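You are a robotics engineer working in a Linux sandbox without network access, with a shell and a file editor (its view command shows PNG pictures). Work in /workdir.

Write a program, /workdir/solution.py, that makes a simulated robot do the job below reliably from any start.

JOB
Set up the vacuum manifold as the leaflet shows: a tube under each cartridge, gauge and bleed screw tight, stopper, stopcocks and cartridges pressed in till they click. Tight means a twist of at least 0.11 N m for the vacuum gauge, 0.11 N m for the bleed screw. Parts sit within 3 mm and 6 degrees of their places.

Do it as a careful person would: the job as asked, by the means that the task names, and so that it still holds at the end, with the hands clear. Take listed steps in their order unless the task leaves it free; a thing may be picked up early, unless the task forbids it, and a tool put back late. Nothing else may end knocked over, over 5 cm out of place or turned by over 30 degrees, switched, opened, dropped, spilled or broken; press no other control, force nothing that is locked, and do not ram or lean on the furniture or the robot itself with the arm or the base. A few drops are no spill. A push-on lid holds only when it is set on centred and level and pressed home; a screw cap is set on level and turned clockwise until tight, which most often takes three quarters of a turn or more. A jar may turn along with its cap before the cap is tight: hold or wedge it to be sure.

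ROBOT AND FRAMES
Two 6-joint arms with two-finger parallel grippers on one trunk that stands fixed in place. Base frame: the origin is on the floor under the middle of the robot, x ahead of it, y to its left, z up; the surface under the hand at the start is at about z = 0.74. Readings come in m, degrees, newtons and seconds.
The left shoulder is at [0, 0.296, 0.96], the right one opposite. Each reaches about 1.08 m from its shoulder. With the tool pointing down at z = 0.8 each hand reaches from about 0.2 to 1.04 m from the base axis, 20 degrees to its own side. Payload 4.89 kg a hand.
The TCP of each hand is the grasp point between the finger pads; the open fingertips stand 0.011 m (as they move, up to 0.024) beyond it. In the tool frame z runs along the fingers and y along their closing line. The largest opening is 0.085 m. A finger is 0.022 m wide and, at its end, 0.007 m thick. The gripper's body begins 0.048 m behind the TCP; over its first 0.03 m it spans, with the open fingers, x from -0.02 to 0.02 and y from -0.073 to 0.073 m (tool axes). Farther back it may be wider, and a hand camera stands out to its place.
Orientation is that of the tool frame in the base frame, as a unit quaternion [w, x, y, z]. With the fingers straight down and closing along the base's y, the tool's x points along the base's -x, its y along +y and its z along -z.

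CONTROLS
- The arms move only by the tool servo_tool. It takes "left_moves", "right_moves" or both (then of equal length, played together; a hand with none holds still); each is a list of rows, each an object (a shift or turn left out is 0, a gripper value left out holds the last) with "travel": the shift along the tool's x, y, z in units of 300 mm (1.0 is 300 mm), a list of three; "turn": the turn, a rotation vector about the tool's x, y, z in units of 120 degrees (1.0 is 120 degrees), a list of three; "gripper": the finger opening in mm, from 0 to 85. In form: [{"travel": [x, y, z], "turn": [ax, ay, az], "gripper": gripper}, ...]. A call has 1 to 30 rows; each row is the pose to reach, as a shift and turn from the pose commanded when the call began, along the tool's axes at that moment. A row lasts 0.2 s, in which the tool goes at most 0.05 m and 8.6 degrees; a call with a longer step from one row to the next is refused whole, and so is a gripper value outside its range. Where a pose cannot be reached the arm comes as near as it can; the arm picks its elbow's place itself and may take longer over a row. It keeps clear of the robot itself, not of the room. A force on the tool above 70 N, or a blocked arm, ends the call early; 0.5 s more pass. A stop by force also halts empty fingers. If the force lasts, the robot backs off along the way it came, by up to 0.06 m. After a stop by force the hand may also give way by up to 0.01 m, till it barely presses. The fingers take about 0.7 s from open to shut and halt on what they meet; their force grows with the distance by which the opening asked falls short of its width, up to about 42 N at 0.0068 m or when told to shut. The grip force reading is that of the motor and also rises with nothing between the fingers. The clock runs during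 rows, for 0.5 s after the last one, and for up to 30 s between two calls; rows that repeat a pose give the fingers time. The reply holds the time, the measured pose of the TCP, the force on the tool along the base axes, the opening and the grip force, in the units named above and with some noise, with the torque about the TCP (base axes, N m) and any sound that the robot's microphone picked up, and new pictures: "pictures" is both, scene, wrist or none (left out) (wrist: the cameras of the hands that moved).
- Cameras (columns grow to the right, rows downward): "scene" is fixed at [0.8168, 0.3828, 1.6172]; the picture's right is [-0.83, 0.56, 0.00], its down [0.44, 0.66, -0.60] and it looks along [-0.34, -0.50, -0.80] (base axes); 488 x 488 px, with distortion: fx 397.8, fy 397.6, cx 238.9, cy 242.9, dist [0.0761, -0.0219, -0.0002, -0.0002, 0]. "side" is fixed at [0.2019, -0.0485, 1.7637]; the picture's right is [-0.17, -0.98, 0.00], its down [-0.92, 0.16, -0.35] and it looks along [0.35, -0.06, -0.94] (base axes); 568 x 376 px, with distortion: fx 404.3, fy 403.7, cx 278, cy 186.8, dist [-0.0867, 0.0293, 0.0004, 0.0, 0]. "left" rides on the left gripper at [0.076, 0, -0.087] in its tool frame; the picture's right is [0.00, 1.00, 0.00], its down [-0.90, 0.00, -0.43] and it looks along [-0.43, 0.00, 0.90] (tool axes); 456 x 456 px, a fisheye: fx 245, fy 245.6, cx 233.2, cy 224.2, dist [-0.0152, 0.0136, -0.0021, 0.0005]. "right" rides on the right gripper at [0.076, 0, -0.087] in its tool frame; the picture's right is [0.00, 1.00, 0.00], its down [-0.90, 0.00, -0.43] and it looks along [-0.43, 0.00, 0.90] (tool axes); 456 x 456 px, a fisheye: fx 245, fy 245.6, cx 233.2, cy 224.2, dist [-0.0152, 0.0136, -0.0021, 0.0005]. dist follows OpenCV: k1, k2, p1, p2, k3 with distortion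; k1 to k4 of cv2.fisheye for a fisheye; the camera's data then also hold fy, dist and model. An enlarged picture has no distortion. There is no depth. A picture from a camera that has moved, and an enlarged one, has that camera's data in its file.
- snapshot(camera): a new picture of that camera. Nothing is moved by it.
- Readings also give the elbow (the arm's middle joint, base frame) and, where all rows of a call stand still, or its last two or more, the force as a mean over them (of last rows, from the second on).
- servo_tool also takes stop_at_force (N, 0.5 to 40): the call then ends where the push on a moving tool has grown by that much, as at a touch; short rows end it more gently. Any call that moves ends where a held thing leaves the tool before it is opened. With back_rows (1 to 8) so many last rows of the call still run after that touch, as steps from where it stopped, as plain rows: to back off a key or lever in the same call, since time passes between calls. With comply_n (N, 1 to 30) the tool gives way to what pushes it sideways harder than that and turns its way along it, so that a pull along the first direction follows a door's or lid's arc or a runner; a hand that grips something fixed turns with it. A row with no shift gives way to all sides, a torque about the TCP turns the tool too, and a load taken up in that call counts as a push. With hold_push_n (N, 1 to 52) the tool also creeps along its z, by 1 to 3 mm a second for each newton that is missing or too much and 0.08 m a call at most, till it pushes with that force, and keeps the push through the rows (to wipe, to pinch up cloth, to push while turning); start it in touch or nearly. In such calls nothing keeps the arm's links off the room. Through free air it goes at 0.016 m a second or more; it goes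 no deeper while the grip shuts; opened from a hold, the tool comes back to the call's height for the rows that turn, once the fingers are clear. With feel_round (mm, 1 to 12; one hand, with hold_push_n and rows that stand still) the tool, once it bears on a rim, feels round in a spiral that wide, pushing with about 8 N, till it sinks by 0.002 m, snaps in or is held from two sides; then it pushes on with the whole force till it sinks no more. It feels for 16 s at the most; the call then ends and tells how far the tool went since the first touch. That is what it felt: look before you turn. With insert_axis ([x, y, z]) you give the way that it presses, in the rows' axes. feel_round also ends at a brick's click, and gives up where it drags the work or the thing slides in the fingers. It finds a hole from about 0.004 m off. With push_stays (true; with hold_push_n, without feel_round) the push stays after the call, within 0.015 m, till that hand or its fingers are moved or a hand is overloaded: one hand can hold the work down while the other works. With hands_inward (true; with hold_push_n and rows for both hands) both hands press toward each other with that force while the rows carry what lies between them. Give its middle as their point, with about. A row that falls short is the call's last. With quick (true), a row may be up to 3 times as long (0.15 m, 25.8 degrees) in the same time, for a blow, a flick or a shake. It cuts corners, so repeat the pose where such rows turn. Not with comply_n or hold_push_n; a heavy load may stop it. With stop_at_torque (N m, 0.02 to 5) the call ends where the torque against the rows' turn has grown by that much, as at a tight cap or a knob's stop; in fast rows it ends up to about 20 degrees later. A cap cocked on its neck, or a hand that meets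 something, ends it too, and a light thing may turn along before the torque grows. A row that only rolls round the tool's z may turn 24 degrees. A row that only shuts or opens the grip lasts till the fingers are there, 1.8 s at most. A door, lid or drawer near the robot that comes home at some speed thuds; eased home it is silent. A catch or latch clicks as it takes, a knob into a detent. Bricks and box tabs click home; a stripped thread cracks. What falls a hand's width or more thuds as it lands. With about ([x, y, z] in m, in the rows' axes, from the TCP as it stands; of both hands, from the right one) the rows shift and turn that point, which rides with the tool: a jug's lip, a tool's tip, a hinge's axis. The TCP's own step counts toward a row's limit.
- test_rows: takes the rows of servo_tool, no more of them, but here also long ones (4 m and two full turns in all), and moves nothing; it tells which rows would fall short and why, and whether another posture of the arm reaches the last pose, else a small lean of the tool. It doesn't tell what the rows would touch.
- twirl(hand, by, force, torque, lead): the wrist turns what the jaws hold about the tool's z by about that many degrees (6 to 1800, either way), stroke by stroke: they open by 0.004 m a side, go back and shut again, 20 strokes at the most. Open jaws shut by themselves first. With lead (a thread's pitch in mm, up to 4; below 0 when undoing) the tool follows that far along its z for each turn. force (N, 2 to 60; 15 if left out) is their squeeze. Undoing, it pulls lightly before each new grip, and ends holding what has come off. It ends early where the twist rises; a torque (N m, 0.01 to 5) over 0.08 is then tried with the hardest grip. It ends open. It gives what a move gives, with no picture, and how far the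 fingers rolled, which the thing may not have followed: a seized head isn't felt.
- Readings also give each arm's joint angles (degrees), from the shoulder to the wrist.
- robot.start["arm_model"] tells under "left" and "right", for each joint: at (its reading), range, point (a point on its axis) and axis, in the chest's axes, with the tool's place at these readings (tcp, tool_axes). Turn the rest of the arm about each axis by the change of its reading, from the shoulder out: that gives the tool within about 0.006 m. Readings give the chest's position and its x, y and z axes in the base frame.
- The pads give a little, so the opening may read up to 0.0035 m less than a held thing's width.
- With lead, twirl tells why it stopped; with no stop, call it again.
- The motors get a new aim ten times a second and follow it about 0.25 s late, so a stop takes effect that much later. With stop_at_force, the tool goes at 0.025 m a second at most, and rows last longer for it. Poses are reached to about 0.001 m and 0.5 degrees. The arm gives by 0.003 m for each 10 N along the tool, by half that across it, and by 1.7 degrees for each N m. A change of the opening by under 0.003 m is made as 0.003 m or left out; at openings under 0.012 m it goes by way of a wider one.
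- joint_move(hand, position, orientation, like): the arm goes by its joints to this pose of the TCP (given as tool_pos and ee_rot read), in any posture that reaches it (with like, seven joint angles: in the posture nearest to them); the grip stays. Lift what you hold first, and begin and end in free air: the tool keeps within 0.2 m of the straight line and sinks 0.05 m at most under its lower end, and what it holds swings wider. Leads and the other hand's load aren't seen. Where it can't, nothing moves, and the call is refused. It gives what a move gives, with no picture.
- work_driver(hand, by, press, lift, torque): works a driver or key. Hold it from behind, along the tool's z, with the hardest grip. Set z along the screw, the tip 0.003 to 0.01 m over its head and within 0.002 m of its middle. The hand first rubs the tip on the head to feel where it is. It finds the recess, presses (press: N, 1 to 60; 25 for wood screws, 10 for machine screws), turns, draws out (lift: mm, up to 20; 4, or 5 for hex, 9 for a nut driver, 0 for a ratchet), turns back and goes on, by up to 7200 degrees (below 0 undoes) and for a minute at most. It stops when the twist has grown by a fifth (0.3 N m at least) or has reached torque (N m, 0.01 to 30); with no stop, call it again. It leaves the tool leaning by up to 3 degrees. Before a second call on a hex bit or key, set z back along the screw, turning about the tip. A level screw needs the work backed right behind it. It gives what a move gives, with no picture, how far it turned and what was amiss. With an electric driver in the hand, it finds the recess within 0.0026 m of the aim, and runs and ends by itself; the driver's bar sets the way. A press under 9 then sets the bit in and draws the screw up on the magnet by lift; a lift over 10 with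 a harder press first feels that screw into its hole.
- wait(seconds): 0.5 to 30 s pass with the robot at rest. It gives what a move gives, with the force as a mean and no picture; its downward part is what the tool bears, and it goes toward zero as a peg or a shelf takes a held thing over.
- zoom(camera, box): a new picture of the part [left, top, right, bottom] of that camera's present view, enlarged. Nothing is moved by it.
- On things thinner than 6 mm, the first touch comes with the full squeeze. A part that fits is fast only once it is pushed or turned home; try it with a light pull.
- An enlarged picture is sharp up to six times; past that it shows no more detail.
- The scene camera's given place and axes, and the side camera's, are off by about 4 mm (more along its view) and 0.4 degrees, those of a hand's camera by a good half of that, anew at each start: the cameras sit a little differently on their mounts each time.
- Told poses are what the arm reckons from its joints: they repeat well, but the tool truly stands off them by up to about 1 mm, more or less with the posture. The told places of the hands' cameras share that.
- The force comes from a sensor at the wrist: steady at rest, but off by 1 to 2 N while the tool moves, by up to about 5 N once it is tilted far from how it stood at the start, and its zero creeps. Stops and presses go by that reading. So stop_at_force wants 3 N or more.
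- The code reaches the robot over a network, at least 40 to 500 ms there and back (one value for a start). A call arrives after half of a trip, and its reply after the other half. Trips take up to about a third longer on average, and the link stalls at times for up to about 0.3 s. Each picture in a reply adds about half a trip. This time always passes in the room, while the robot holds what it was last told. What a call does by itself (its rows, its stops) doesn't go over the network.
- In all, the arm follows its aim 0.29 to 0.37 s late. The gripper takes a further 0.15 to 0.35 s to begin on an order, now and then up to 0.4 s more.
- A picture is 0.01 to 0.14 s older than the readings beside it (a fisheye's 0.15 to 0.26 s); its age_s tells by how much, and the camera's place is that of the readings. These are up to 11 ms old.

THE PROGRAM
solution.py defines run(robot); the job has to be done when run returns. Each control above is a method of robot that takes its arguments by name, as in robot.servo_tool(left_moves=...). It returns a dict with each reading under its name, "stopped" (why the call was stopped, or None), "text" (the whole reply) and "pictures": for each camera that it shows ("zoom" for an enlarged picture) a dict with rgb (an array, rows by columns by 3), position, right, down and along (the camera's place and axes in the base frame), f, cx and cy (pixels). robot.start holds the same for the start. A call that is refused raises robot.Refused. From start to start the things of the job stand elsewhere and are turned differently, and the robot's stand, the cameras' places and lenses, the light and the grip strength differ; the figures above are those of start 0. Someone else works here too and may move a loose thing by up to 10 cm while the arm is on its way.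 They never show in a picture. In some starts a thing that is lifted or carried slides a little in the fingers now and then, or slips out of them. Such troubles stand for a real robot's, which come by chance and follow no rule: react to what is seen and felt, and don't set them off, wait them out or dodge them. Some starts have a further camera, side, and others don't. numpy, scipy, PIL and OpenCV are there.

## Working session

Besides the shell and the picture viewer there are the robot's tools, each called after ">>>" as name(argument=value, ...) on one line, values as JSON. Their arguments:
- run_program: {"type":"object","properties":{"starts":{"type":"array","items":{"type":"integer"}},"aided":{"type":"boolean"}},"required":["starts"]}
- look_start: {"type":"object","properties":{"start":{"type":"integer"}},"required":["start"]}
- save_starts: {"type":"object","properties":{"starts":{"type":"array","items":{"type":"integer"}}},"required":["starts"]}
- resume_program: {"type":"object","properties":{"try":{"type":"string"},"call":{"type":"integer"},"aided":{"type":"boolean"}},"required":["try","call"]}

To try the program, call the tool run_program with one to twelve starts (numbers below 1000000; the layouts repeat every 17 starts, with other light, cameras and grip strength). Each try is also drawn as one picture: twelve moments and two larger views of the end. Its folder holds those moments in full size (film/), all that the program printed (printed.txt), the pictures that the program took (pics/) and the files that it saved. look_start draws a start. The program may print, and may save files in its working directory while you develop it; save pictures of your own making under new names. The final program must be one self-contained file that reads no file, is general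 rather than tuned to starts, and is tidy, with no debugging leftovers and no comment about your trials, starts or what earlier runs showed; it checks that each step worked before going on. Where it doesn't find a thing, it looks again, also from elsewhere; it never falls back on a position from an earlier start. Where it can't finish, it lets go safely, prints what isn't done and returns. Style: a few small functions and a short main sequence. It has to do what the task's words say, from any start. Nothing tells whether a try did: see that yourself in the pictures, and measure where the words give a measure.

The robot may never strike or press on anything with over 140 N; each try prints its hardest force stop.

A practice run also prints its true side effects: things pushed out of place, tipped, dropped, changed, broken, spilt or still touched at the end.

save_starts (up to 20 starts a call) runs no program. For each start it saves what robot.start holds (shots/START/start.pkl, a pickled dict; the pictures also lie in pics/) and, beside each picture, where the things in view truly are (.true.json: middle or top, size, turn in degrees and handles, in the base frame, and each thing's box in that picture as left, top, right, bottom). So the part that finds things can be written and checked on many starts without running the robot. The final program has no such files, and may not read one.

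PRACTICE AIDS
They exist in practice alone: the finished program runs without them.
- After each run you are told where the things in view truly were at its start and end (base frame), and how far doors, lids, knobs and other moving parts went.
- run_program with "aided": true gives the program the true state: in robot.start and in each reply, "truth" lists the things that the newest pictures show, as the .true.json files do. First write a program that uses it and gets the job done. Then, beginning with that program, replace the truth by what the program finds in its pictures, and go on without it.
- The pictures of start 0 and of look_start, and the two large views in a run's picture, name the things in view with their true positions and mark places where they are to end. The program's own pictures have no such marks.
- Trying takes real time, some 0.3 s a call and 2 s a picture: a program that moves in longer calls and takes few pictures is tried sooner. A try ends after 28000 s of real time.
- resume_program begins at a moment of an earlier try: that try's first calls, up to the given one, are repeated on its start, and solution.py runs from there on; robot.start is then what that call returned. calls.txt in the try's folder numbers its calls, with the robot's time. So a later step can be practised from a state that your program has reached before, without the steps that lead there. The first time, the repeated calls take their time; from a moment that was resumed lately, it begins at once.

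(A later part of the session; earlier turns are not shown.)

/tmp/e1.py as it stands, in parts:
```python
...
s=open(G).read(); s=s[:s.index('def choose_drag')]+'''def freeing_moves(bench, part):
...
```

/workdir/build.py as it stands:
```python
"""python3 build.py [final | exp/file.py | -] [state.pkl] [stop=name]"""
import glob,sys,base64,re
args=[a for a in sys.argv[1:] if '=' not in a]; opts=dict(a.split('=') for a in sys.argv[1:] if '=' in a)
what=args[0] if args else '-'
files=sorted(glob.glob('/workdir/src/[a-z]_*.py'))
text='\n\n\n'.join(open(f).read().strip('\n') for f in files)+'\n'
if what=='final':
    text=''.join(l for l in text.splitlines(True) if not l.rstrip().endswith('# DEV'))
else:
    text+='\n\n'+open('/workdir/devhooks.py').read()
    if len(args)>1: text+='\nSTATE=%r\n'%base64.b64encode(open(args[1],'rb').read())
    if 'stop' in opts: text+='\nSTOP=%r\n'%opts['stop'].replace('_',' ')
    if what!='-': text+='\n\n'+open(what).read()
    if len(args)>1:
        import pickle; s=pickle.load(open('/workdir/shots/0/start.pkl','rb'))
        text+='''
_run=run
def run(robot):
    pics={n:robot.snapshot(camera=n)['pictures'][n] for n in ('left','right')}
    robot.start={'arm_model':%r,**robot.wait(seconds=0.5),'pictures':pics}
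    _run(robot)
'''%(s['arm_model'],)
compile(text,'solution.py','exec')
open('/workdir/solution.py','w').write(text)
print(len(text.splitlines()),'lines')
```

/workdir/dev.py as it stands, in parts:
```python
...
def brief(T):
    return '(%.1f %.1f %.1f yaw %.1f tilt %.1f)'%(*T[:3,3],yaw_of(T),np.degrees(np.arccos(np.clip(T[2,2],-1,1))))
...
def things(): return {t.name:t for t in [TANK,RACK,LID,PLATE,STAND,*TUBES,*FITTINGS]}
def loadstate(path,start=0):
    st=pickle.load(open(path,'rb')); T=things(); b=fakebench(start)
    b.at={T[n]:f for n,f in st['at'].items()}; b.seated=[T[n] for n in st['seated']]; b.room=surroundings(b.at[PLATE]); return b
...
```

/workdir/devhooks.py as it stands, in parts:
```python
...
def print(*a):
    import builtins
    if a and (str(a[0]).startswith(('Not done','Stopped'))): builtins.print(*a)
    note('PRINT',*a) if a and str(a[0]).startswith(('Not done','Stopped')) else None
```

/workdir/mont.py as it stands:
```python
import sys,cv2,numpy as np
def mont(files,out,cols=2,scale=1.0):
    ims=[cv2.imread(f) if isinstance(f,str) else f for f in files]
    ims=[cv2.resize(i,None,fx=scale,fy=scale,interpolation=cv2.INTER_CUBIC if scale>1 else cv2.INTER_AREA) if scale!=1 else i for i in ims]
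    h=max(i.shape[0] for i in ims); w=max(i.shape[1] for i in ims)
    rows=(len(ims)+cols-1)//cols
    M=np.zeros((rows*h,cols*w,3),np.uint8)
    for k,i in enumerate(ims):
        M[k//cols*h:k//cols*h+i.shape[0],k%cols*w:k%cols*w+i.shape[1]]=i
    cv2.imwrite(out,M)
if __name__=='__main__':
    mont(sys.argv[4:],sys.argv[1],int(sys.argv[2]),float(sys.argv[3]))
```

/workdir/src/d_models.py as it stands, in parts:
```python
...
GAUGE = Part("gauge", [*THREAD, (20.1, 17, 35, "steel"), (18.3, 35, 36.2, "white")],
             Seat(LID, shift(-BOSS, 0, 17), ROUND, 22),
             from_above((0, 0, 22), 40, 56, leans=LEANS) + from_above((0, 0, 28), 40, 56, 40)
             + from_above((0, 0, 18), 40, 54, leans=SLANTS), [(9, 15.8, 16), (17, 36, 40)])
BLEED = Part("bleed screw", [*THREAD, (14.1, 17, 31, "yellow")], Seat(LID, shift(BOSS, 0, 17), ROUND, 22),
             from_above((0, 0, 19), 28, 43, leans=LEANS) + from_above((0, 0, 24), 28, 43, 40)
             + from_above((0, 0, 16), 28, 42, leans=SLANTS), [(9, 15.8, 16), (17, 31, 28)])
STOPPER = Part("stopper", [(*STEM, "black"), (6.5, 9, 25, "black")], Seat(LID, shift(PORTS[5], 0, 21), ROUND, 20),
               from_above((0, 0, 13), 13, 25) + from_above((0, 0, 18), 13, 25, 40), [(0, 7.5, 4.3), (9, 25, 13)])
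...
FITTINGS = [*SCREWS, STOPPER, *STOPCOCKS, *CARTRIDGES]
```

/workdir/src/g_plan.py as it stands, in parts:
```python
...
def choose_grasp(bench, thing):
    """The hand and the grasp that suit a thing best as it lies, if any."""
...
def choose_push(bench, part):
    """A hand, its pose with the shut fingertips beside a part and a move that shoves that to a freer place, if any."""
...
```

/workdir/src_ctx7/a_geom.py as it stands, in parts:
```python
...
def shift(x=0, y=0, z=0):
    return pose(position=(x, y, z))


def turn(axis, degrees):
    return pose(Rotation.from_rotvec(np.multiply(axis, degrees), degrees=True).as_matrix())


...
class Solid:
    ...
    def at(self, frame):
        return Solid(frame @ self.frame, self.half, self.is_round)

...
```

```bash
cd /workdir && cat > t_plan.py <<'EOF'
from dev import *
import sys,time
def note(*a): print('  ',*[('%.2f'%x if isinstance(x,float) else x) for x in a])
import dev; dev.note=note
T=things()
for run,S,n,fr in (('028',20,'blue stopcock',None),('028',20,'green cartridge',None),('023',7,'green cartridge',None),('028',19,'stopper',shift(780.3,-443.2,746.5)@turn(Z,159.4)@turn(Y,90)),('023',5,'purple stopcock',None),('023',0,'green stopcock',None),('023',3,'bleed screw',None),('023',6,'purple cartridge',None),('028',21,'gauge',None)):
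    b=loadstate(f'runs/{run}_start{S}/state_{n.replace(" ","_")}.pkl',S)
    c=T[n]
    if fr is not None: b.at[c]=fr
    print(S,n,brief(b.at[c]))
    t=time.time(); h,g=choose_grasp(b,c); t1=time.time(); choose_push(b,c); print('   %.1fs %.1fs'%(t1-t,time.time()-t1))
b=loadstate('runs/028_start15/state_gauge.pkl',15)
for t in FITTINGS: b.at.pop(t,None)
for part in (STOPPER,BLEED,GAUGE):
    for yaw in (0,90,180,270):
        b.at[part]=shift(585,-40,740+max(s[0] for s in part.sections))@turn(Z,yaw)@turn(Y,90)
        choose_grasp(b,part)
    del b.at[part]
EOF
OMP_NUM_THREADS=1 timeout 570 python3 t_plan.py
```

```text
20 blue stopcock (863.6 -264.6 746.4 yaw -27.0 tilt 90.0)
   plan blue stopcock right pass w 4.30 less 0 room 2.96 (859.2 -262.7 769.0 yaw -113.8 tilt 160.9)
   push blue stopcock right (841.7 -305.2 768.8 yaw -15.0 tilt 140.0) [ 6.47 24.15  0.  ]
   0.5s 0.4s
20 green cartridge (846.6 -316.6 747.4 yaw -70.4 tilt 87.9)
   plan green cartridge right shift w 15.50 less 0 room 2.53 (857.6 -361.0 770.6 yaw 102.7 tilt 145.9)
   push green cartridge right (858.9 -306.6 769.7 yaw 180.0 tilt 180.0) [ -0. -50.   0.]
   6.2s 0.2s
7 green cartridge (663.5 -382.1 745.6 yaw -8.7 tilt 86.5)
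   plan green cartridge right shift w 73 less 0 room 1.97 (697.9 -394.5 757.9 yaw -98.1 tilt 176.5)
   push green cartridge right (746.6 -389.3 771.1 yaw -90.0 tilt 160.0) [-50.   0.   0.]
   3.7s 7.1s
19 stopper (780.3 -443.2 746.5 yaw 159.4 tilt 90.0)
   push stopper right (790.4 -438.8 767.5 yaw -90.0 tilt 180.0) [-50.   0.   0.]
   2.1s 1.1s
5 purple stopcock (747.9 -381.6 746.7 yaw -173.2 tilt 90.1)
   plan purple stopcock right pass w 4.30 less 0 room 3.13 (748.0 -381.7 767.3 yaw 96.7 tilt 164.9)
   push purple stopcock right (745.9 -336.8 767.6 yaw 180.0 tilt 180.0) [ -0. -50.   0.]
   0.3s 0.3s
0 green stopcock (730.5 -427.8 746.5 yaw 43.8 tilt 90.0)
   plan green stopcock right pass w 4.30 less 0 room 16.62 (731.3 -422.2 767.2 yaw 133.9 tilt 168.0)
   push green stopcock right (768.4 -434.3 768.9 yaw -60.0 tilt 140.0) [-50.   0.   0.]
   0.1s 0.5s
3 bleed screw (693.4 -504.7 741.1 yaw 120.8 tilt 22.4)
   plan bleed screw right seat w 28 less 0 room 51.39 (688.7 -489.0 780.0 yaw -153.9 tilt 154.9)
   push bleed screw right (693.2 -519.8 777.9 yaw -120.0 tilt 140.0) [ 0. 50.  0.]
   0.3s 0.6s
6 purple cartridge (739.5 -410.4 748.3 yaw -26.9 tilt 87.2)
   plan purple cartridge right pass w 15.50 less 0 room 18.72 (755.9 -418.6 768.5 yaw 153.3 tilt 162.2)
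   push purple cartridge right (818.3 -420.7 772.5 yaw -60.0 tilt 140.0) [-50.   0.   0.]
   0.4s 0.6s
21 gauge (740.9 -375.6 760.1 yaw -2.1 tilt 89.8)
   plan gauge right pass w 16 less 0 room 3.18 (745.7 -375.4 778.9 yaw -177.3 tilt 179.8)
   push gauge right (770.6 -340.7 782.6 yaw -30.0 tilt 140.0) [-25.  -43.3   0. ]
   0.5s 0.5s
   plan stopper left pass w 4.30 less 0 room 70.00 (581.5 -40.0 765.2 yaw -180.0 tilt 180.0)
   plan stopper left pass w 4.30 less 0 room 70.00 (585.0 -43.5 765.2 yaw 90.0 tilt 180.0)
   plan stopper left pass w 4.30 less 0 room 70.00 (588.5 -40.0 765.2 yaw 180.0 tilt 180.0)
   plan stopper left pass w 4.30 less 0 room 70.00 (585.0 -36.5 765.2 yaw -90.0 tilt 180.0)
   plan bleed screw right seat w 28 less 0 room 20.82 (617.7 -40.0 770.8 yaw 180.0 tilt 135.0)
   plan bleed screw right seat w 28 less 0 room 70.00 (585.0 -7.3 770.8 yaw -90.0 tilt 135.0)
   plan bleed screw right seat w 28 less 0 room 70.00 (552.3 -40.0 770.8 yaw 180.0 tilt 135.0)
   plan bleed screw right seat w 28 less 0 room 70.00 (585.0 -72.7 770.8 yaw -90.0 tilt 135.0)
   plan gauge left seat w 40 less 0 room 19.41 (618.8 -35.9 775.4 yaw 165.5 tilt 133.1)
   plan gauge left seat w 40 less 0 room 70.00 (585.0 -6.2 775.9 yaw -90.0 tilt 135.0)
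   plan gauge left seat w 40 less 0 room 70.00 (551.2 -40.0 775.9 yaw 180.0 tilt 135.0)
   plan gauge left seat w 40 less 0 room 70.00 (585.0 -73.8 775.9 yaw 90.0 tilt 135.0)
```

```bash
cd /workdir && python3 build.py - && python3 -m pyflakes solution.py 2>/dev/null | head
```

```text
1794 lines
```

>>> run_program(starts=[37,24])

```text
start 37: the program ran to its end; ended at 1828 s after 690 calls; force stops 0; side effects: none; picture: runs/029_start37/film.png
truly, at the start (base frame, m): manifold tank middle [0.709, -0.042, 0.788], turned -88.0 degrees; collection rack middle [0.816, -0.02, 0.778], turned -88.0 degrees; manifold lid middle [0.593, -0.04, 0.755], turned -90.0 degrees; collection tube middle [0.655, 0.208, 0.781], turned -98.0 degrees; collection tube middle [0.692, 0.203, 0.781], turned -98.0 degrees; collection tube middle [0.73, 0.197, 0.781], turned -98.0 degrees; collection tube middle [0.768, 0.192, 0.781], turned -98.0 degrees; collection tube middle [0.805, 0.186, 0.781], turned -98.0 degrees; red stopcock middle [0.889, -0.085, 0.745], turned -26.0 degrees; red cartridge middle [0.564, -0.268, 0.749], turned -111.0 degrees; yellow stopcock middle [0.789, -0.418, 0.745], turned -42.0 degrees; yellow cartridge middle [0.81, -0.208, 0.749], turned 148.0 degrees; green stopcock middle [0.468, -0.253, 0.745], turned 108.0 degrees; green cartridge middle [0.858, -0.349, 0.749], turned 21.0 degrees; blue stopcock middle [0.856, -0.283, 0.745], turned -29.0 degrees; blue cartridge middle [0.517, -0.059, 0.749], turned -131.0 degrees
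truly, at the end (base frame, m): manifold tank middle [0.709, -0.043, 0.788], turned -88.0 degrees; collection rack middle [0.71, -0.034, 0.787], turned -88.0 degrees; manifold lid middle [0.709, -0.033, 0.846], turned -88.0 degrees; collection tube middle [0.711, -0.076, 0.791], turned -105.0 degrees; collection tube middle [0.71, -0.048, 0.791], turned -89.0 degrees; collection tube middle [0.71, -0.02, 0.791], turned -89.0 degrees; collection tube middle [0.709, 0.008, 0.791], turned -67.0 degrees; collection tube middle [0.708, 0.036, 0.791], turned -15.0 degrees; red stopcock middle [0.703, 0.037, 0.87], turned -87.0 degrees; red cartridge middle [0.706, 0.037, 0.915], turned -102.0 degrees; yellow stopcock middle [0.704, 0.009, 0.87], turned -87.0 degrees; yellow cartridge middle [0.707, 0.009, 0.915], turned -164.0 degrees; green stopcock middle [0.705, -0.019, 0.87], turned -88.0 degrees; green cartridge middle [0.708, -0.019, 0.915], turned -159.0 degrees; blue stopcock middle [0.706, -0.047, 0.87], turned -87.0 degrees; blue cartridge middle [0.709, -0.047, 0.915], turned -104.0 degrees
Not done: nothing

start 24: the program ran to its end; ended at 2485 s after 1049 calls; force stops 0; side effects: none; picture: runs/029_start24/film.png
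truly, at the start (base frame, m): manifold tank middle [0.713, -0.031, 0.788], turned -88.0 degrees; collection rack middle [0.83, -0.03, 0.778], turned -90.0 degrees; manifold lid middle [0.558, -0.034, 0.755], turned -82.0 degrees; collection tube middle [0.612, 0.203, 0.781], turned -75.0 degrees; collection tube middle [0.649, 0.213, 0.781], turned -75.0 degrees; collection tube middle [0.685, 0.223, 0.781], turned -75.0 degrees; collection tube middle [0.722, 0.233, 0.781], turned -75.0 degrees; collection tube middle [0.759, 0.243, 0.781], turned -75.0 degrees; red stopcock middle [0.632, -0.223, 0.745], turned 129.0 degrees; red cartridge middle [0.627, -0.446, 0.749], turned 174.0 degrees; yellow stopcock middle [0.598, -0.23, 0.745], turned -83.0 degrees; yellow cartridge middle [0.769, -0.417, 0.749], turned -3.0 degrees; green stopcock middle [0.948, -0.046, 0.745], turned 20.0 degrees; green cartridge middle [0.701, -0.389, 0.749], turned 172.0 degrees; blue stopcock middle [0.828, -0.45, 0.745], turned 155.0 degrees; blue cartridge middle [0.535, -0.256, 0.749], turned -59.0 degrees
truly, at the end (base frame, m): manifold tank middle [0.713, -0.031, 0.788], turned -88.0 degrees; collection rack middle [0.714, -0.022, 0.787], turned 92.0 degrees; manifold lid middle [0.713, 0.008, 0.849], turned -88.0 degrees; collection tube middle [0.711, 0.048, 0.791], turned 17.0 degrees; collection tube middle [0.713, 0.02, 0.791], turned -88.0 degrees; collection tube middle [0.714, -0.009, 0.791], turned -88.0 degrees; collection tube middle [0.714, -0.036, 0.791], turned -59.0 degrees; collection tube middle [0.715, -0.064, 0.791], turned -72.0 degrees; red stopcock middle [0.707, 0.077, 0.875], turned -89.0 degrees; red cartridge middle [0.711, 0.076, 0.92], turned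 -179.0 degrees; yellow stopcock middle [0.708, 0.049, 0.874], turned -87.0 degrees; yellow cartridge middle [0.712, 0.049, 0.92], turned 35.0 degrees; green stopcock middle [0.709, 0.021, 0.873], turned -88.0 degrees; green cartridge middle [0.712, 0.021, 0.918], turned -131.0 degrees; blue stopcock middle [0.709, -0.007, 0.873], turned -86.0 degrees; blue cartridge middle [0.713, -0.007, 0.918], turned -105.0 degrees
Not done: stopper
```

```bash
cd /workdir; ./tr 029; N=1 ./lg 029_start24 "===== lid" 70 150
```

```text
S24 (L7): gauge: ~ caught on its way in@197 x6, ~ slipped@261, lid gone@280 x3 | stopper: lid gone@402, ~ did not click@417 x12 | yellow stopcock: ~ slipped@674 | green cartridge: ~ slipped@950
S37 (L3): blue stopcock: ~ slipped@377 | purple stopcock: ~ slipped@452 x2 | purple cartridge: ~ slipped@637, left arm has no free way@664 x3
## ===== lid call 157 t 345.00
## plan lid left seat w 26 less 0 room 46.15 (558.7 -61.0 780.3 -81.7 180.0)
## measure lid 0.63 1 (562.2 -61.7 739.3 -81.6 0.0) was (558.7 -61.0 740.0 -81.7 0.0)
## plan lid left seat w 26 less 0 room 42.65 (562.2 -61.7 779.5 -81.6 180.0)
## carrier tank 0.46 (711.5 -21.6 740.8 -88.8 0.0) d[-1.7 -0.8 0.2 | 0.0 -0.0 -0.1]
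## held lid 0.59 0.59 d[-0.3 1.0 1.0 | 0.1 0.1 0.2] gap 26.00
## touch lid 3.72
## seated lid 0.61 d[-1.8 1.5 0.7 | 0.4 1.8 0.3]
## ===== gauge call 179 t 377.00
## plan gauge right seat w 40 less 0 room 63.34 (439.3 -171.9 784.3 -180.0 179.9)
## measure gauge 0.67 4 (436.7 -172.3 740.8 -0.1 0.1) was (439.4 -171.8 739.9 0.0 0.1)
## plan gauge right seat w 40 less 0 room 65.87 (436.6 -172.4 785.2 179.9 179.9)
## carrier lid 0.80 (712.2 -20.5 833.4 -88.8 0.0) d[0.7 -0.8 0.9 | 0.0 0.0 -0.3]
## held gauge 0.79 0.79 d[0.5 -0.0 0.1 | -0.0 -0.2 -0.0] gap 39.70
## touch gauge 16.33
## TROUBLE the gauge caught on its way in
## carrier lid 0.81 (712.4 -20.9 833.4 -88.8 0.0) d[0.4 0.2 0.0 | 0.0 0.0 0.0]
## held gauge 0.79 0.79 d[0.0 0.0 -0.3 | 0.0 -0.1 -0.0] gap 39.70
## touch gauge 16.40
## TROUBLE the gauge caught on its way in
## carrier lid 0.81 (712.4 -20.8 833.6 -88.8 0.0) d[-0.1 0.0 0.2 | 0.0 0.0 0.0]
## held gauge 0.79 0.79 d[-0.1 0.0 0.3 | -0.0 -0.0 -0.0] gap 39.70
## touch gauge 16.31
## TROUBLE the gauge caught on its way in
## plan gauge right seat w 40 less 0 room 70.00 (483.5 -24.6 784.4 -88.8 180.0)
## measure gauge 0.66 4 (483.0 -22.9 739.8 -0.6 0.2) was (483.5 -24.6 740.0 91.2 0.0)
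## plan gauge right seat w 40 less 0 room 70.00 (483.0 -22.8 784.2 -90.6 179.8)
## carrier lid 0.81 (712.5 -21.0 833.5 -88.8 0.0) d[0.2 0.1 -0.1 | 0.0 0.0 -0.0]
## held gauge 0.76 0.76 d[-0.1 0.0 0.0 | -0.0 0.3 0.0] gap 39.10
## touch gauge 15.51
## TROUBLE the gauge caught on its way in
## carrier lid 0.81 (712.3 -20.8 833.6 -88.8 0.0) d[-0.2 -0.3 0.1 | 0.0 0.0 -0.0]
## held gauge 0.79 0.79 d[-0.1 0.0 0.0 | -0.0 0.2 0.0] gap 39.10
## touch gauge 15.27
## TROUBLE the gauge caught on its way in
## carrier lid 0.80 (712.2 -20.9 833.3 -88.8 0.0) d[0.1 -0.1 -0.3 | 0.0 0.0 0.0]
## held gauge 0.78 0.78 d[0.0 0.0 -0.2 | -0.0 0.1 0.0] gap 39.10
## touch gauge 15.56
## TROUBLE the gauge caught on its way in
## plan gauge right seat w 40 less 0 room 70.00 (483.5 -24.6 784.4 -88.8 180.0)
## measure gauge 0.69 4 (484.6 -24.8 739.5 1.2 0.0) was (483.5 -24.6 740.0 1.2 0.0)
## plan gauge right seat w 40 less 0 room 70.00 (484.6 -24.8 783.9 -88.8 180.0)
## TROUBLE the gauge slipped from the fingers
## plan gauge left seat w 40 less 0 room 3.99 (592.6 107.1 779.5 -148.4 147.3)
## measure gauge 0.60 4 (572.0 84.9 760.6 40.4 89.9) was (573.6 84.6 760.5 40.3 89.5)
## plan gauge left seat w 40 less 0 room 5.09 (590.9 107.7 779.4 -148.0 146.9)
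## carrier lid 0.41 (709.4 -21.7 834.1 -90.6 0.0) d[0.6 -2.8 0.8 | -0.0 0.0 -1.9]
## sight lid 0.75 (711.2 7.2 833.3 -88.7 0.0)
## TROUBLE the lid is not where it was
## carrier lid 0.41 (707.5 5.9 834.9 -91.2 0.0) d[1.2 -3.7 1.6 | -0.0 0.0 -2.6]
## sight lid 0.75 (711.0 7.3 833.3 -88.6 0.0)
## TROUBLE the lid is not where it was
## carrier lid 0.41 (707.2 5.8 834.9 -91.2 0.0) d[1.4 -3.8 1.6 | -0.0 0.0 -2.6]
## sight lid 0.74 (711.2 7.3 833.3 -88.6 0.0)
## TROUBLE the lid is not where it was
## plan gauge left seat w 40 less 0 room 32.07 (499.3 -25.2 775.4 -178.3 135.0)
## measure gauge 0.58 4 (465.6 -23.8 760.9 -0.0 89.8) was (465.4 -24.6 759.6 89.8 90.0)
## plan gauge left seat w 40 less 0 room 32.15 (499.4 -24.0 776.9 179.6 135.2)
## carrier lid 0.62 (710.6 6.6 835.1 -89.9 0.0) d[0.7 -0.7 1.8 | -0.0 0.0 -1.3]
## held gauge 0.70 0.70 d[0.0 0.0 -0.1 | -0.2 -0.2 0.0] gap 39.70
## touch gauge 5.15
## twirled gauge the twist at the wrist rose to the torque asked fo 16.85
## seated gauge 0.36 d[-1.1 -1.1 -0.8 | 0.1 -0.1 0.0]
## ===== bleed screw call 323 t 734.50
## plan bleed screw right seat w 28 less 0 room 2.73 (970.9 -101.6 775.6 -101.0 158.2)
## measure bleed screw 0.72 4 (971.7 -107.5 739.8 0.0 0.5) was (987.1 -99.5 736.6 -175.1 26.4)
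## plan bleed screw right seat w 28 less 0 room 4.07 (963.0 -99.2 779.2 -45.2 149.7)
## measure bleed screw 0.66 4 (972.0 -107.0 738.8 0.1 0.1) was (971.7 -107.5 739.8 0.0 0.5)
## plan bleed screw right seat w 28 less 0 room 7.19 (961.8 -101.1 778.3 150.1 149.9)
## measure bleed screw 0.65 4 (970.8 -106.6 739.2 0.0 0.3) was (972.0 -107.0 738.8 0.1 0.1)
```

```bash
cd /workdir && N=1 Z=1 ./lg 029_start24 "" 16 150; ./cx 029_start37 "no free way" 6 0 1; N=1 ./lg 029_start37 "===== purple cartridge" 30 150; N=1 ./lg 029_start24 "===== stopper" 22 150
```

```text
## mount [ 75.74 -1.79 -86.89] 0.79
## mount [ 73.63 4.13 -86.74] 0.69
## sight parts plate 0.95 (733.4 -304.6 740.0 -0.0 0.0)
## sight parts plate 0.93 (733.5 -304.6 740.0 0.0 0.0)
## sight tank 0.66 (709.9 -21.8 740.0 -88.3 0.0)
## sight rack 0.89 (828.1 -28.9 740.0 90.0 0.0)
## sight lid 0.61 (558.7 -61.0 740.0 -81.7 0.0)
## sight tube stand 0.22 (748.5 27.5 740.0 91.9 0.0)
## sight tube stand 0.43 (646.6 212.7 740.0 15.2 0.0)
## sight tube stand 0.59 (685.3 222.4 740.0 15.0 0.0)
## ===== rack call 28 t 94.20
## plan rack right seat w 6 less 0 room 41.59 (828.1 -129.9 817.2 -0.0 180.0)
## measure rack 0.83 1 (830.4 -30.0 740.9 90.0 0.0) was (828.1 -28.9 740.0 90.0 0.0)
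## plan rack right seat w 6 less 0 room 39.80 (830.5 -131.0 818.1 0.0 180.0)
## carrier tank 0.55 (710.2 -21.7 741.0 -88.9 0.0) d[-0.1 0.3 1.0 | -0.0 0.0 -0.6]
## held rack 0.72 0.72 d[-0.3 0.1 -0.3 | -0.0 -0.3 0.2] gap 5.90
659 1730.7s l n5 -> (433.8 -348.4 801.5 6.1 137.6) gap 26.8 F[-0.3 0.3 2.4] 
660 1733.4s l n8 saf=8 -> (458.5 -345.5 774.1 6.1 137.6) gap 26.8 F[-0.3 0.6 2.4] 
661 1735.5s l n6 saf=6 -> (463.3 -345.2 768.5 6.0 137.6) gap 26.8 F[-0.3 0.6 2.4] 
662 1737.2s l n2 -> (463.8 -344.5 768.6 6.0 137.6) gap 15.6 F[-0.5 0.4 2.5] 
663 1738.7s l n3 -> (463.6 -344.6 782.8 6.0 137.6) gap 15.6 F[0.1 0.8 1.8] 
664 1740.7s l n6 -> (433.8 -348.0 815.9 5.7 137.9) gap 15.6 F[0.1 0.7 1.6] 
## TROUBLE the left arm has no free way
--
## ===== purple cartridge call 613 t 1589.80
## plan purple cartridge right pass w 15.50 less 0 room 19.98 (602.4 -230.3 767.6 -173.4 177.5)
## measure purple cartridge 0.58 4 (586.5 -232.3 746.2 6.8 87.5) was (586.4 -232.2 748.1 6.5 87.5)
## plan purple cartridge right pass w 15.50 less 0 room 19.77 (602.5 -230.4 765.6 -173.1 177.5)
## offered purple cartridge 0.59 0.59 d[-0.8 1.2 -0.4 | -0.1 -0.2 0.0] gap 15.60
## TROUBLE the purple cartridge slipped from the fingers
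## plan purple cartridge left seat w 15.50 less 0 room 70.00 (462.8 -344.5 768.0 5.2 137.7)
## measure purple cartridge 0.58 4 (522.7 -338.7 747.9 -173.5 87.2) was (522.1 -339.1 747.4 -175.8 87.3)
## plan purple cartridge left seat w 15.50 less 0 room 70.00 (463.6 -344.9 768.6 6.0 137.8)
## TROUBLE the left arm has no free way
## TROUBLE the left arm has no free way
## TROUBLE the left arm has no free way
## plan purple cartridge left seat w 15.50 less 0 room 70.00 (461.3 -27.3 768.3 5.7 135.0)
## measure purple cartridge 0.61 4 (521.4 -21.2 747.5 -173.3 87.4) was (521.4 -21.2 750.5 95.8 90.0)
## plan purple cartridge left seat w 15.50 less 0 room 70.00 (462.3 -27.8 768.1 6.4 137.6)
## carrier lid 0.73 (709.7 -32.5 829.0 -88.4 0.0) d[-0.2 1.3 -1.4 | 0.0 -0.0 -0.1]
## held purple cartridge 0.55 0.55 d[-0.2 -0.0 -0.6 | -0.0 0.3 -0.0] gap 15.20
## touch purple cartridge 6.77
## pressed purple cartridge 18 1.07 True
## seated purple cartridge 0.64 d[-1.1 -0.3 1.4 | -0.1 -0.2 -0.0]
## PRINT Not done: nothing
## ===== stopper call 358 t 971.10
## plan stopper right shift w 25 less 0 room 7.78 (722.2 -459.9 767.1 146.0 155.0)
## measure stopper 0.69 4 (731.3 -451.9 746.5 64.4 90.1) was (733.5 -452.4 746.5 64.7 90.1)
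## plan stopper right shift w 25 less 0 room 9.94 (720.0 -459.4 767.0 145.8 155.0)
## plan stopper right pass w 4.30 less 0 room 70.00 (492.5 -11.4 765.2 -124.2 180.0)
## measure stopper 0.65 4 (498.2 -18.1 745.6 -124.5 88.6) was (490.6 -14.3 746.5 145.8 90.0)
## plan stopper right pass w 4.30 less 0 room 70.00 (500.5 -14.9 765.2 -124.6 178.6)
## offered stopper 0.72 0.72 d[1.0 -0.4 -0.4 | -0.7 0.4 0.0] gap 4.30
## carrier lid 0.49 (711.7 2.6 837.6 -88.2 0.0) d[6.9 -0.2 5.8 | -0.0 0.0 -0.1]
## sight lid 0.72 (710.0 7.2 831.7 -88.4 0.0)
## TROUBLE the lid is not where it was
## carrier lid 0.50 (711.5 2.8 837.6 -87.6 0.0) d[4.4 1.4 5.9 | 0.0 0.0 0.8]
## held stopper 0.55 0.55 d[0.3 -0.0 0.2 | -0.0 -0.1 0.0] gap 12.70
## touch stopper 3.77
## pressed stopper 18 3.67 False
## pressed stopper 26 -1.13 False
## touch None 3.61
## pressed top stopper 3.01 False
## TROUBLE the stopper did not click
## plan stopper left seat w 13 less 0 room 4.62 (714.5 -67.1 895.8 -87.6 180.0)
## measure stopper 0.79 4 (715.0 -66.6 861.5 2.4 3.1) was (714.5 -67.1 858.6 2.4 0.0)
## plan stopper left seat w 13 less 0 room 6.82 (714.7 -68.6 898.7 -87.5 176.9)
```

```bash
cd /workdir && wc -l src/*.py && cat src/a_geom.py src/b_arm.py
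```

```text
  164 src/a_geom.py
  232 src/b_arm.py
  172 src/c_see.py
  187 src/d_models.py
  116 src/e_find.py
  190 src/f_bench.py
  193 src/g_plan.py
  434 src/h_work.py
   44 src/z_main.py
 1732 total
"""Sets up the vacuum manifold: rack, tubes, lid, gauge, bleed screw, stopper, stopcocks, cartridges.

Lengths are in mm, angles in degrees, poses are 4 x 4 matrices in the base frame. Everything is
found with the hand cameras. A part that lies on its side is picked up by one hand and passed to
the other, which takes it from its top end and puts it in.
"""
import functools
import itertools
from collections import namedtuple

import cv2
import numpy as np
from scipy import fft, ndimage
from scipy.spatial.transform import Rotation

X, Y, Z = np.eye(3)
inv = np.linalg.inv
norm = np.linalg.norm


class Trouble(Exception):
    """A step did not work."""


# ---------------------------------------------------------------- poses and solids

def pose(rotation=np.eye(3), position=(0, 0, 0)):
    result = np.eye(4)
    result[:3, :3], result[:3, 3] = rotation, position
    return result


def shift(x=0, y=0, z=0):
    return pose(position=(x, y, z))


def turn(axis, degrees):
    return pose(Rotation.from_rotvec(np.multiply(axis, degrees), degrees=True).as_matrix())


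def flat(x, y, z, yaw):
    return shift(x, y, z) @ turn(Z, yaw)


def yaw_of(frame):
    return np.degrees(np.arctan2(frame[1, 0], frame[0, 0]))


def spin_of(frame):
    return Rotation.from_matrix(frame[:3, :3]).as_rotvec(degrees=True)


def angle_between(a, b):
    return np.degrees(np.arccos(np.clip((np.sum(a[:3, :3] * b[:3, :3]) - 1) / 2, -1, 1)))


def apply(frame, points):
    return np.asarray(points, float) @ np.swapaxes(frame[..., :3, :3], -1, -2) + frame[..., None, :3, 3]


def spot(frame, x=0, y=0, z=0):
    return frame[:3, :3] @ (x, y, z) + frame[:3, 3]


def unit(vectors):
    return vectors / np.maximum(norm(vectors, axis=-1, keepdims=True), 1e-9)


def tilt_of(frame):
    return np.degrees(np.arccos(np.clip(frame[2, 2], -1, 1)))


def apart(a, b):
    return norm(a[:3, 3] - b[:3, 3])


def between(a, b, share):
    """The pose this share of the way from a to b."""
    change = inv(a) @ b
    return a @ shift(*change[:3, 3] * share) @ turn(spin_of(change), share)


def frame_along(z, x_hint, position=(0, 0, 0)):
    """The pose with this z axis whose x axis is nearest to the hint."""
    z = unit(np.asarray(z, float))
    y = unit(np.cross(z, np.add(x_hint, (1e-6, 2e-6, 0))))
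    return pose(np.column_stack([np.cross(y, z), y, z]), position)


DOWN = turn(Y, 180)


class Solid:
    """A box, or a cylinder along its z, given by its middle and half sizes."""

    def __init__(self, frame, half, is_round=False):
        self.frame, self.half, self.is_round = frame, np.array(half, float), is_round

    def at(self, frame):
        return Solid(frame @ self.frame, self.half, self.is_round)

    def points(self):
        return apply(self.frame, surface(tuple(self.half), self.is_round))

    def distance(self, points):
        local = np.abs((points - self.frame[:3, 3]) @ self.frame[:3, :3])
        if self.is_round:
            over = np.stack([np.hypot(local[..., 0], local[..., 1]), local[..., 2]], -1) - self.half[1:]
        else:
            over = local - self.half
        return norm(np.maximum(over, 0), axis=-1) + np.minimum(over.max(-1), 0)

    def hides(self, points, eye):
        """Which of the points lie behind the solid, seen from the eye."""
        start, way = (points - self.frame[:3, 3]) @ self.frame[:3, :3], (eye - points) @ self.frame[:3, :3] + 1e-9
        half = self.half - 0.25
        enter, leave = np.sort([(-half - start) / way, (half - start) / way], axis=0)
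        if self.is_round:
            square, cross, radial = ((a[:, :2] * b[:, :2]).sum(1) for a, b in ((way, way), (start, way), (start, start)))
            root = np.sqrt(np.maximum(cross ** 2 - square * (radial - half[0] ** 2), 0))
            enter[:, 0], leave[:, 0] = (-cross - root) / square, (-cross + root) / square
        return np.maximum(enter.max(1), 1.5 / norm(way, axis=1)) < np.minimum(leave.min(1), 1)


@functools.cache
def surface(half, is_round):
    """Points spread over a cylinder's side or along a box's edges."""
    x, y, z = (np.linspace(-h, h, int(np.clip(h // 5, 1, 4)) * 2 + 1) for h in half)
    if is_round:
        ring = np.radians(np.arange(0, 360, 30))
        return np.array([(half[0] * np.cos(a), half[0] * np.sin(a), h) for a in ring for h in z])
    return np.array([p for p in itertools.product(x, y, z) if np.isclose(np.abs(p), half).sum() > 1])


def box(x, y, z):
    spans = np.array([x, y, z], float)
    return Solid(shift(*spans.mean(1)), np.abs(spans[:, 1] - spans[:, 0]) / 2)


def cylinder(radius, low, high, x=0):
    return Solid(shift(x, 0, (low + high) / 2), (radius, radius, (high - low) / 2), True)


def placed(solids, frame):
    return [solid.at(frame) for solid in solids]


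def skin(solids):
    return np.vstack([solid.points for solid in solids])


def clearance(points, solids, radii=0, reach=70):
    """The least distance from points (or balls) to the solids, up to reach."""
    points = np.asarray(points)
    cloud = points.reshape(-1, 3)
    low, high = cloud.min(0), cloud.max(0)
    least = reach
    for solid in solids:
        if solid.distance((low + high) / 2) - norm(high - low) / 2 - np.max(radii) < least:
            least = min(least, (solid.distance(points) - radii).min())
    return least


# ---------------------------------------------------------------- the arms

UPPER_ARM, FOREARM, SIDESTEP, WRIST, TOOL = 425, 392, 134, 100, 242
JOINT_RANGE = np.array([(-110, 110), (-60, 100), (14, 148), (-40, 235), (22, 158), (-170, 170)])
GIVE = 0.52
CAMERA = shift(76, 0, -87) @ turn(Y, -25.5) @ turn(Z, 90)


def fingertip(gap):
    """How far the fingertips stand beyond the TCP at this opening."""
    return np.sqrt(57.15 ** 2 - (gap / 2 - 5.5) ** 2) - 32.9


@functools.cache
def gripper(gap):
    """The gripper's solids in the tool frame; the two pads come first."""
    tip, y = fingertip(gap), gap / 2
    fingers = [((-11, 11), (y, y + 6.8), (tip - 37, tip)),
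               ((-8, 8), (y + 6.8, y + 13), (tip - 37, tip - 6)),
               ((-20, 20), (y + 1, y + 16), (tip - 62, tip - 37)),
               ((-14, 14), (y + 16, y / 2 + 45), (-58, tip - 44)),
               ((-20, 20), (0, 66 + gap / 12), (-97, -58))]
    return ([box(x, np.multiply(side, ys), z) for x, ys, z in fingers for side in (1, -1)]
            + [box((-20, 20), (-25, 25), (-58, -46)), cylinder(40, -200, -97),
               box((-55, -31), (-20, 20), (-116, -78)), box((36, 97), (-17, 17), (-120, -83))])


def gripper_room(tool, gap, solids):
    """The clearance of the empty gripper at this pose."""
    parts = gripper(round(gap, 1))
    near = [solid for solid in solids if solid.half.max() < 40 and solid.distance(tool[:3, 3]) < 70]
    least = clearance(apply(tool, skin(parts)), solids)
    return min(least, clearance(apply(inv(tool), skin(near)), parts)) if near and least > 0 else least


class Chain:
    """The kinematics of one arm, elbow up. side is 1 for the right arm and -1 for the left."""

    def __init__(self, side, base):
        self.side, self.base = side, np.array(base, float)

    def joints(self, tool):
        """The joint angles for a tool pose; out of range where it is too near or too far."""
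        axis = tool[:3, 2]
        wrist = tool[:3, 3] - TOOL * axis - self.base
        radius = max(np.hypot(wrist[0], wrist[1]), SIDESTEP)
        swing = np.arctan2(wrist[1], wrist[0]) - self.side * np.arcsin(SIDESTEP / radius)
        out = np.array([np.cos(swing), np.sin(swing), 0])
        lean = np.arctan2(axis @ out, axis[2]) - np.pi / 2
        link = np.sin(lean) * out + np.cos(lean) * Z
        ahead, up = (wrist - WRIST * link) @ out, (wrist - WRIST * link)[2]
        cosine = (ahead ** 2 + up ** 2 - UPPER_ARM ** 2 - FOREARM ** 2) / (2 * UPPER_ARM * FOREARM)
        elbow = np.arccos(np.clip(cosine, -1, 1)) * (radius > SIDESTEP + 60)
        lift = np.arctan2(ahead, up) - np.arctan2(FOREARM * np.sin(elbow), UPPER_ARM + FOREARM * cosine)
        return np.degrees([
            self.side * swing, lift, elbow, (lift + elbow - lean + np.pi) % (2 * np.pi) - np.pi / 2,
            np.arccos(np.clip(self.side * axis @ np.cross(Z, out), -1, 1)),
            np.arctan2(self.side * tool[:3, 1] @ link, -tool[:3, 0] @ link)])

    def reaches(self, tool):
        angles = self.joints(tool)
        return bool(np.all((angles > JOINT_RANGE[:, 0]) & (angles < JOINT_RANGE[:, 1])))

    def shape(self, angles):
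        """The tool pose at these joint angles, and the arm as balls (middles and radii)."""
        swing, lift, elbow, pitch, bend, roll = np.radians(angles)
        out = np.array([np.cos(swing), self.side * np.sin(swing), 0])
        inward = self.side * np.cross(Z, out)
        lean = lift + elbow - pitch + np.pi / 2
        upper, fore, link, square = (np.sin(a) * out + np.cos(a) * Z
                                     for a in (lift, lift + elbow, lean, lean + np.pi / 2))
        axis = np.cos(bend) * inward + np.sin(bend) * square
        x = -np.cos(roll) * link - self.side * np.sin(roll) * np.cross(axis, link)
        knee = self.base + UPPER_ARM * upper
        end = knee + FOREARM * fore
        wrist = end + SIDESTEP * inward + WRIST * link
        rods = [(self.base + 138 * inward, knee + 138 * inward, 6, 60),
                (knee + 25 * inward, knee + 150 * inward, 3, 60),
                (knee + 7 * inward, end + 7 * inward, 8, 42),
                (end - 13 * inward, end + 127 * inward, 4, 42),
                (end + SIDESTEP * inward - 15 * link, wrist + 10 * link, 3, 42),
                (wrist - 20 * axis, wrist + 60 * axis, 3, 42)]
        middles = np.vstack([np.linspace(a, b, count) for a, b, count, _ in rods])
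        radii = np.concatenate([np.full(count, radius) for _, _, count, radius in rods])
        return pose(np.column_stack([x, np.cross(axis, x), axis]), wrist + TOOL * axis), middles, radii


class Hand:
    """One arm with its gripper and camera. What slips from it is noted in lost."""

    def __init__(self, robot, name, lost):
        self.robot, self.name, self.lost, self.heard = robot, name, lost, ""
        base = np.add(robot.start["chest position"], robot.start["arm_model"][name]["point"][0]) * 1000
        self.chain = Chain(1 if name == "right" else -1, base)
        self.lens = robot.start["pictures"][name]
        self.eye = CAMERA[:3, 3]
        self.park = shift(400, -340 * self.chain.side, 1100) @ DOWN
        self.thing = self.grasp = self.held = self.tries = self.other = None
        self.read(robot.start)
        self.aim = self.tool

    @property
    def load(self):
        return placed(self.thing.solids, self.held) if self.thing else []

    def read(self, reply):
        w, x, y, z = reply[self.name + "_ee_rot"]
        self.tool = pose(Rotation.from_quat([x, y, z, w]).as_matrix(),
                         np.multiply(reply[self.name + "_tool_pos"], 1000))
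        self.gap = reply[self.name + "_finger_gap"] * 1000
        self.force = np.array(reply[self.name + "_contact_force"])  # DEV
        self.torque = np.array(reply[self.name + "_torque"])  # DEV

    def call(self, control, **arguments):
        try:
            reply = getattr(self.robot, control)(**arguments)
        except self.robot.Refused as refusal:
            raise Trouble(f"a call for the {self.name} arm was refused: {refusal}") from refusal
        self.read(reply)
        self.other.read(reply)
        self.aim, self.heard = self.tool, self.heard + reply["text"]
        trace(self, control, arguments, reply)  # DEV
        for hand in (self, self.other):
            if hand.thing and hand.gap < 0.3:
                thing, hand.thing = hand.thing, None
                self.lost[thing] = hand.tool @ hand.held
                raise Trouble(f"the {thing.name} slipped from the fingers")
        return reply

    def servo(self, tools, gap=None, **options):
        """Sends the tool through these poses, one a row. Rows count from the aim, the pose last commanded."""
        rows = [{"travel": (step[:3, 3] / 300).tolist(), "turn": (spin_of(step) / 120).tolist()}
                | ({} if gap is None else {"gripper": float(np.clip(gap, 0, 85))}) for step in inv(self.aim) @ tools]
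        reply = self.call("servo_tool", **{self.name + "_moves": rows}, **options)
        if not reply["stopped"] and "hold_push_n" not in options and apart(tools[-1], self.tool) < 5:
            self.aim = between(tools[-1], self.tool, 0.2)
        return reply

    def line(self, goal, step=25, rest=2, **options):
        """Moves straight to the goal and rests there for some rows."""
        count = int(min(30 - rest, max(apart(self.aim, goal) / step, angle_between(self.aim, goal) / 7) + 1))
        return self.servo([between(self.aim, goal, (k + 1) / count) for k in range(count)] + [goal] * rest, **options)

    def stay(self, rows, **options):
        return self.servo([self.aim] * rows, **options)

    def press(self, force, **options):
        """Pushes straight down with this force, which leaves the aim deeper than the tool."""
        self.stay(8, hold_push_n=force, insert_axis=(-self.aim[2, :3]).tolist(), **options)
        self.aim = shift(z=-GIVE * force) @ self.tool

    def grip(self, gap):
        self.stay(2, gap=gap)
        return self.gap

    def body(self, tool):
        """The arm's links, its gripper and its load as solids, with the tool at this pose."""
        _, middles, radii = self.chain.shape(self.chain.joints(tool))
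        links = [Solid(shift(*middle), (radius + 15,) * 3, True) for middle, radius in zip(middles, radii)]
        return links + placed(gripper(round(self.gap)) + self.load, tool)

    def arm_fits(self, tool, solids):
        """Whether the arm reaches this pose with its links well clear of the solids."""
        if not self.chain.reaches(tool):
            return False
        _, middles, radii = self.chain.shape(self.chain.joints(tool))
        return clearance(middles, solids, radii) > 12

    def room_along(self, path, solids, gap):
        """The least clearance of the arm, gripper and load over a list of joint angles."""
        tools, middles, radii = map(np.array, zip(*map(self.chain.shape, path)))
        points = apply(tools, skin(gripper(round(gap)) + self.load))
        own = norm(points[:, ::7, None] - middles[:, None, :17], axis=-1) - radii[:, None, :17]
        return min(clearance(points, solids), clearance(middles, solids, radii), own.min() - 10)

    def route(self, goal, solids, gap):
        """Joint angles in short steps that lead to the goal clear of the solids, or None."""
        start, end = self.chain.joints(self.aim), self.chain.joints(goal)
        at_start, at_end = self.room_along([start], solids, gap), self.room_along([end], solids, gap)
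        best, most = None, min(6, at_start - 1, at_end - 1)
        for stops in self.detours(goal) if at_end > 0 else ():
            if all(map(self.chain.reaches, stops)):
                corners = [start, *map(self.chain.joints, stops), end]
                path = np.vstack([self.steps(a, b) for a, b in zip(corners, corners[1:])])
                room = self.room_along(path, solids, gap)
                if room >= most:
                    best, most = path, room
                if room >= min(20, at_start - 1, at_end - 1):
                    break
        return best

    def detours(self, goal):
        yield []
        top = max(self.tool[2, 3], goal[2, 3])
        for height in (top, top + 50, top + 110):
            over = [shift(z=height - end[2, 3]) @ end for end in (self.tool, goal)]
            yield from ([over[0]], [over[1]], over)
        yield from ([self.park], [self.park, over[1]], [over[0], self.park], [over[0], self.park, over[1]])
        chance = np.random.default_rng(0)
        for _ in range(150):
            yield [shift(*chance.uniform((-150, -100, 0), (30, 100, 200))) @ end for end in (self.tool, goal)]

    def steps(self, start, end):
        tools = [self.chain.shape(angles)[0] for angles in np.linspace(start, end, 9)]
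        count = 8 * max(max(norm(a[:3, 3] - b[:3, 3]) / 44, angle_between(a, b) / 7.6)
                        for a, b in zip(tools, tools[1:]))
        return np.linspace(start, end, int(count) + 2)[1:]

    def travel(self, goal, solids, gap=None):
        """Moves through free air to the goal, round the solids and the other arm."""
        solids = solids + self.other.body(self.other.tool)
        path = self.route(goal, solids, self.gap if gap is None else gap) if self.chain.reaches(goal) else None
        if path is None:
            raise Trouble(f"the {self.name} arm has no free way")
        tools = [self.chain.shape(angles)[0] for angles in path] + [goal] * 2
        for piece in np.array_split(tools, -(-len(tools) // 24)):
            if self.servo(piece, gap)["stopped"]:
                raise Trouble(f"the {self.name} arm was stopped on its way")
        if norm(self.tool[:3, 3] - goal[:3, 3]) > 10:
            raise Trouble(f"the {self.name} arm fell short")

    def look(self, point, width):
        """An enlarged picture that spans about this width around a point."""
        local = spot(inv(self.tool @ CAMERA), *point)
        off_axis = np.arctan2(norm(local[:2]), local[2])
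        middle = (self.lens["cx"], self.lens["cy"]) + self.lens["f"] * off_axis * unit(local[:2])
        half = max(38, self.lens["f"] * np.arctan(width / 2 / norm(local)))
        middle = np.clip(middle, half, np.array(self.lens["rgb"].shape[1::-1]) - half)
        corners = [int(round(v)) for v in (*(middle - half), *(middle + half))]
        return View(self.robot.zoom(camera=self.name, box=corners)["pictures"]["zoom"], self, norm(local))
```

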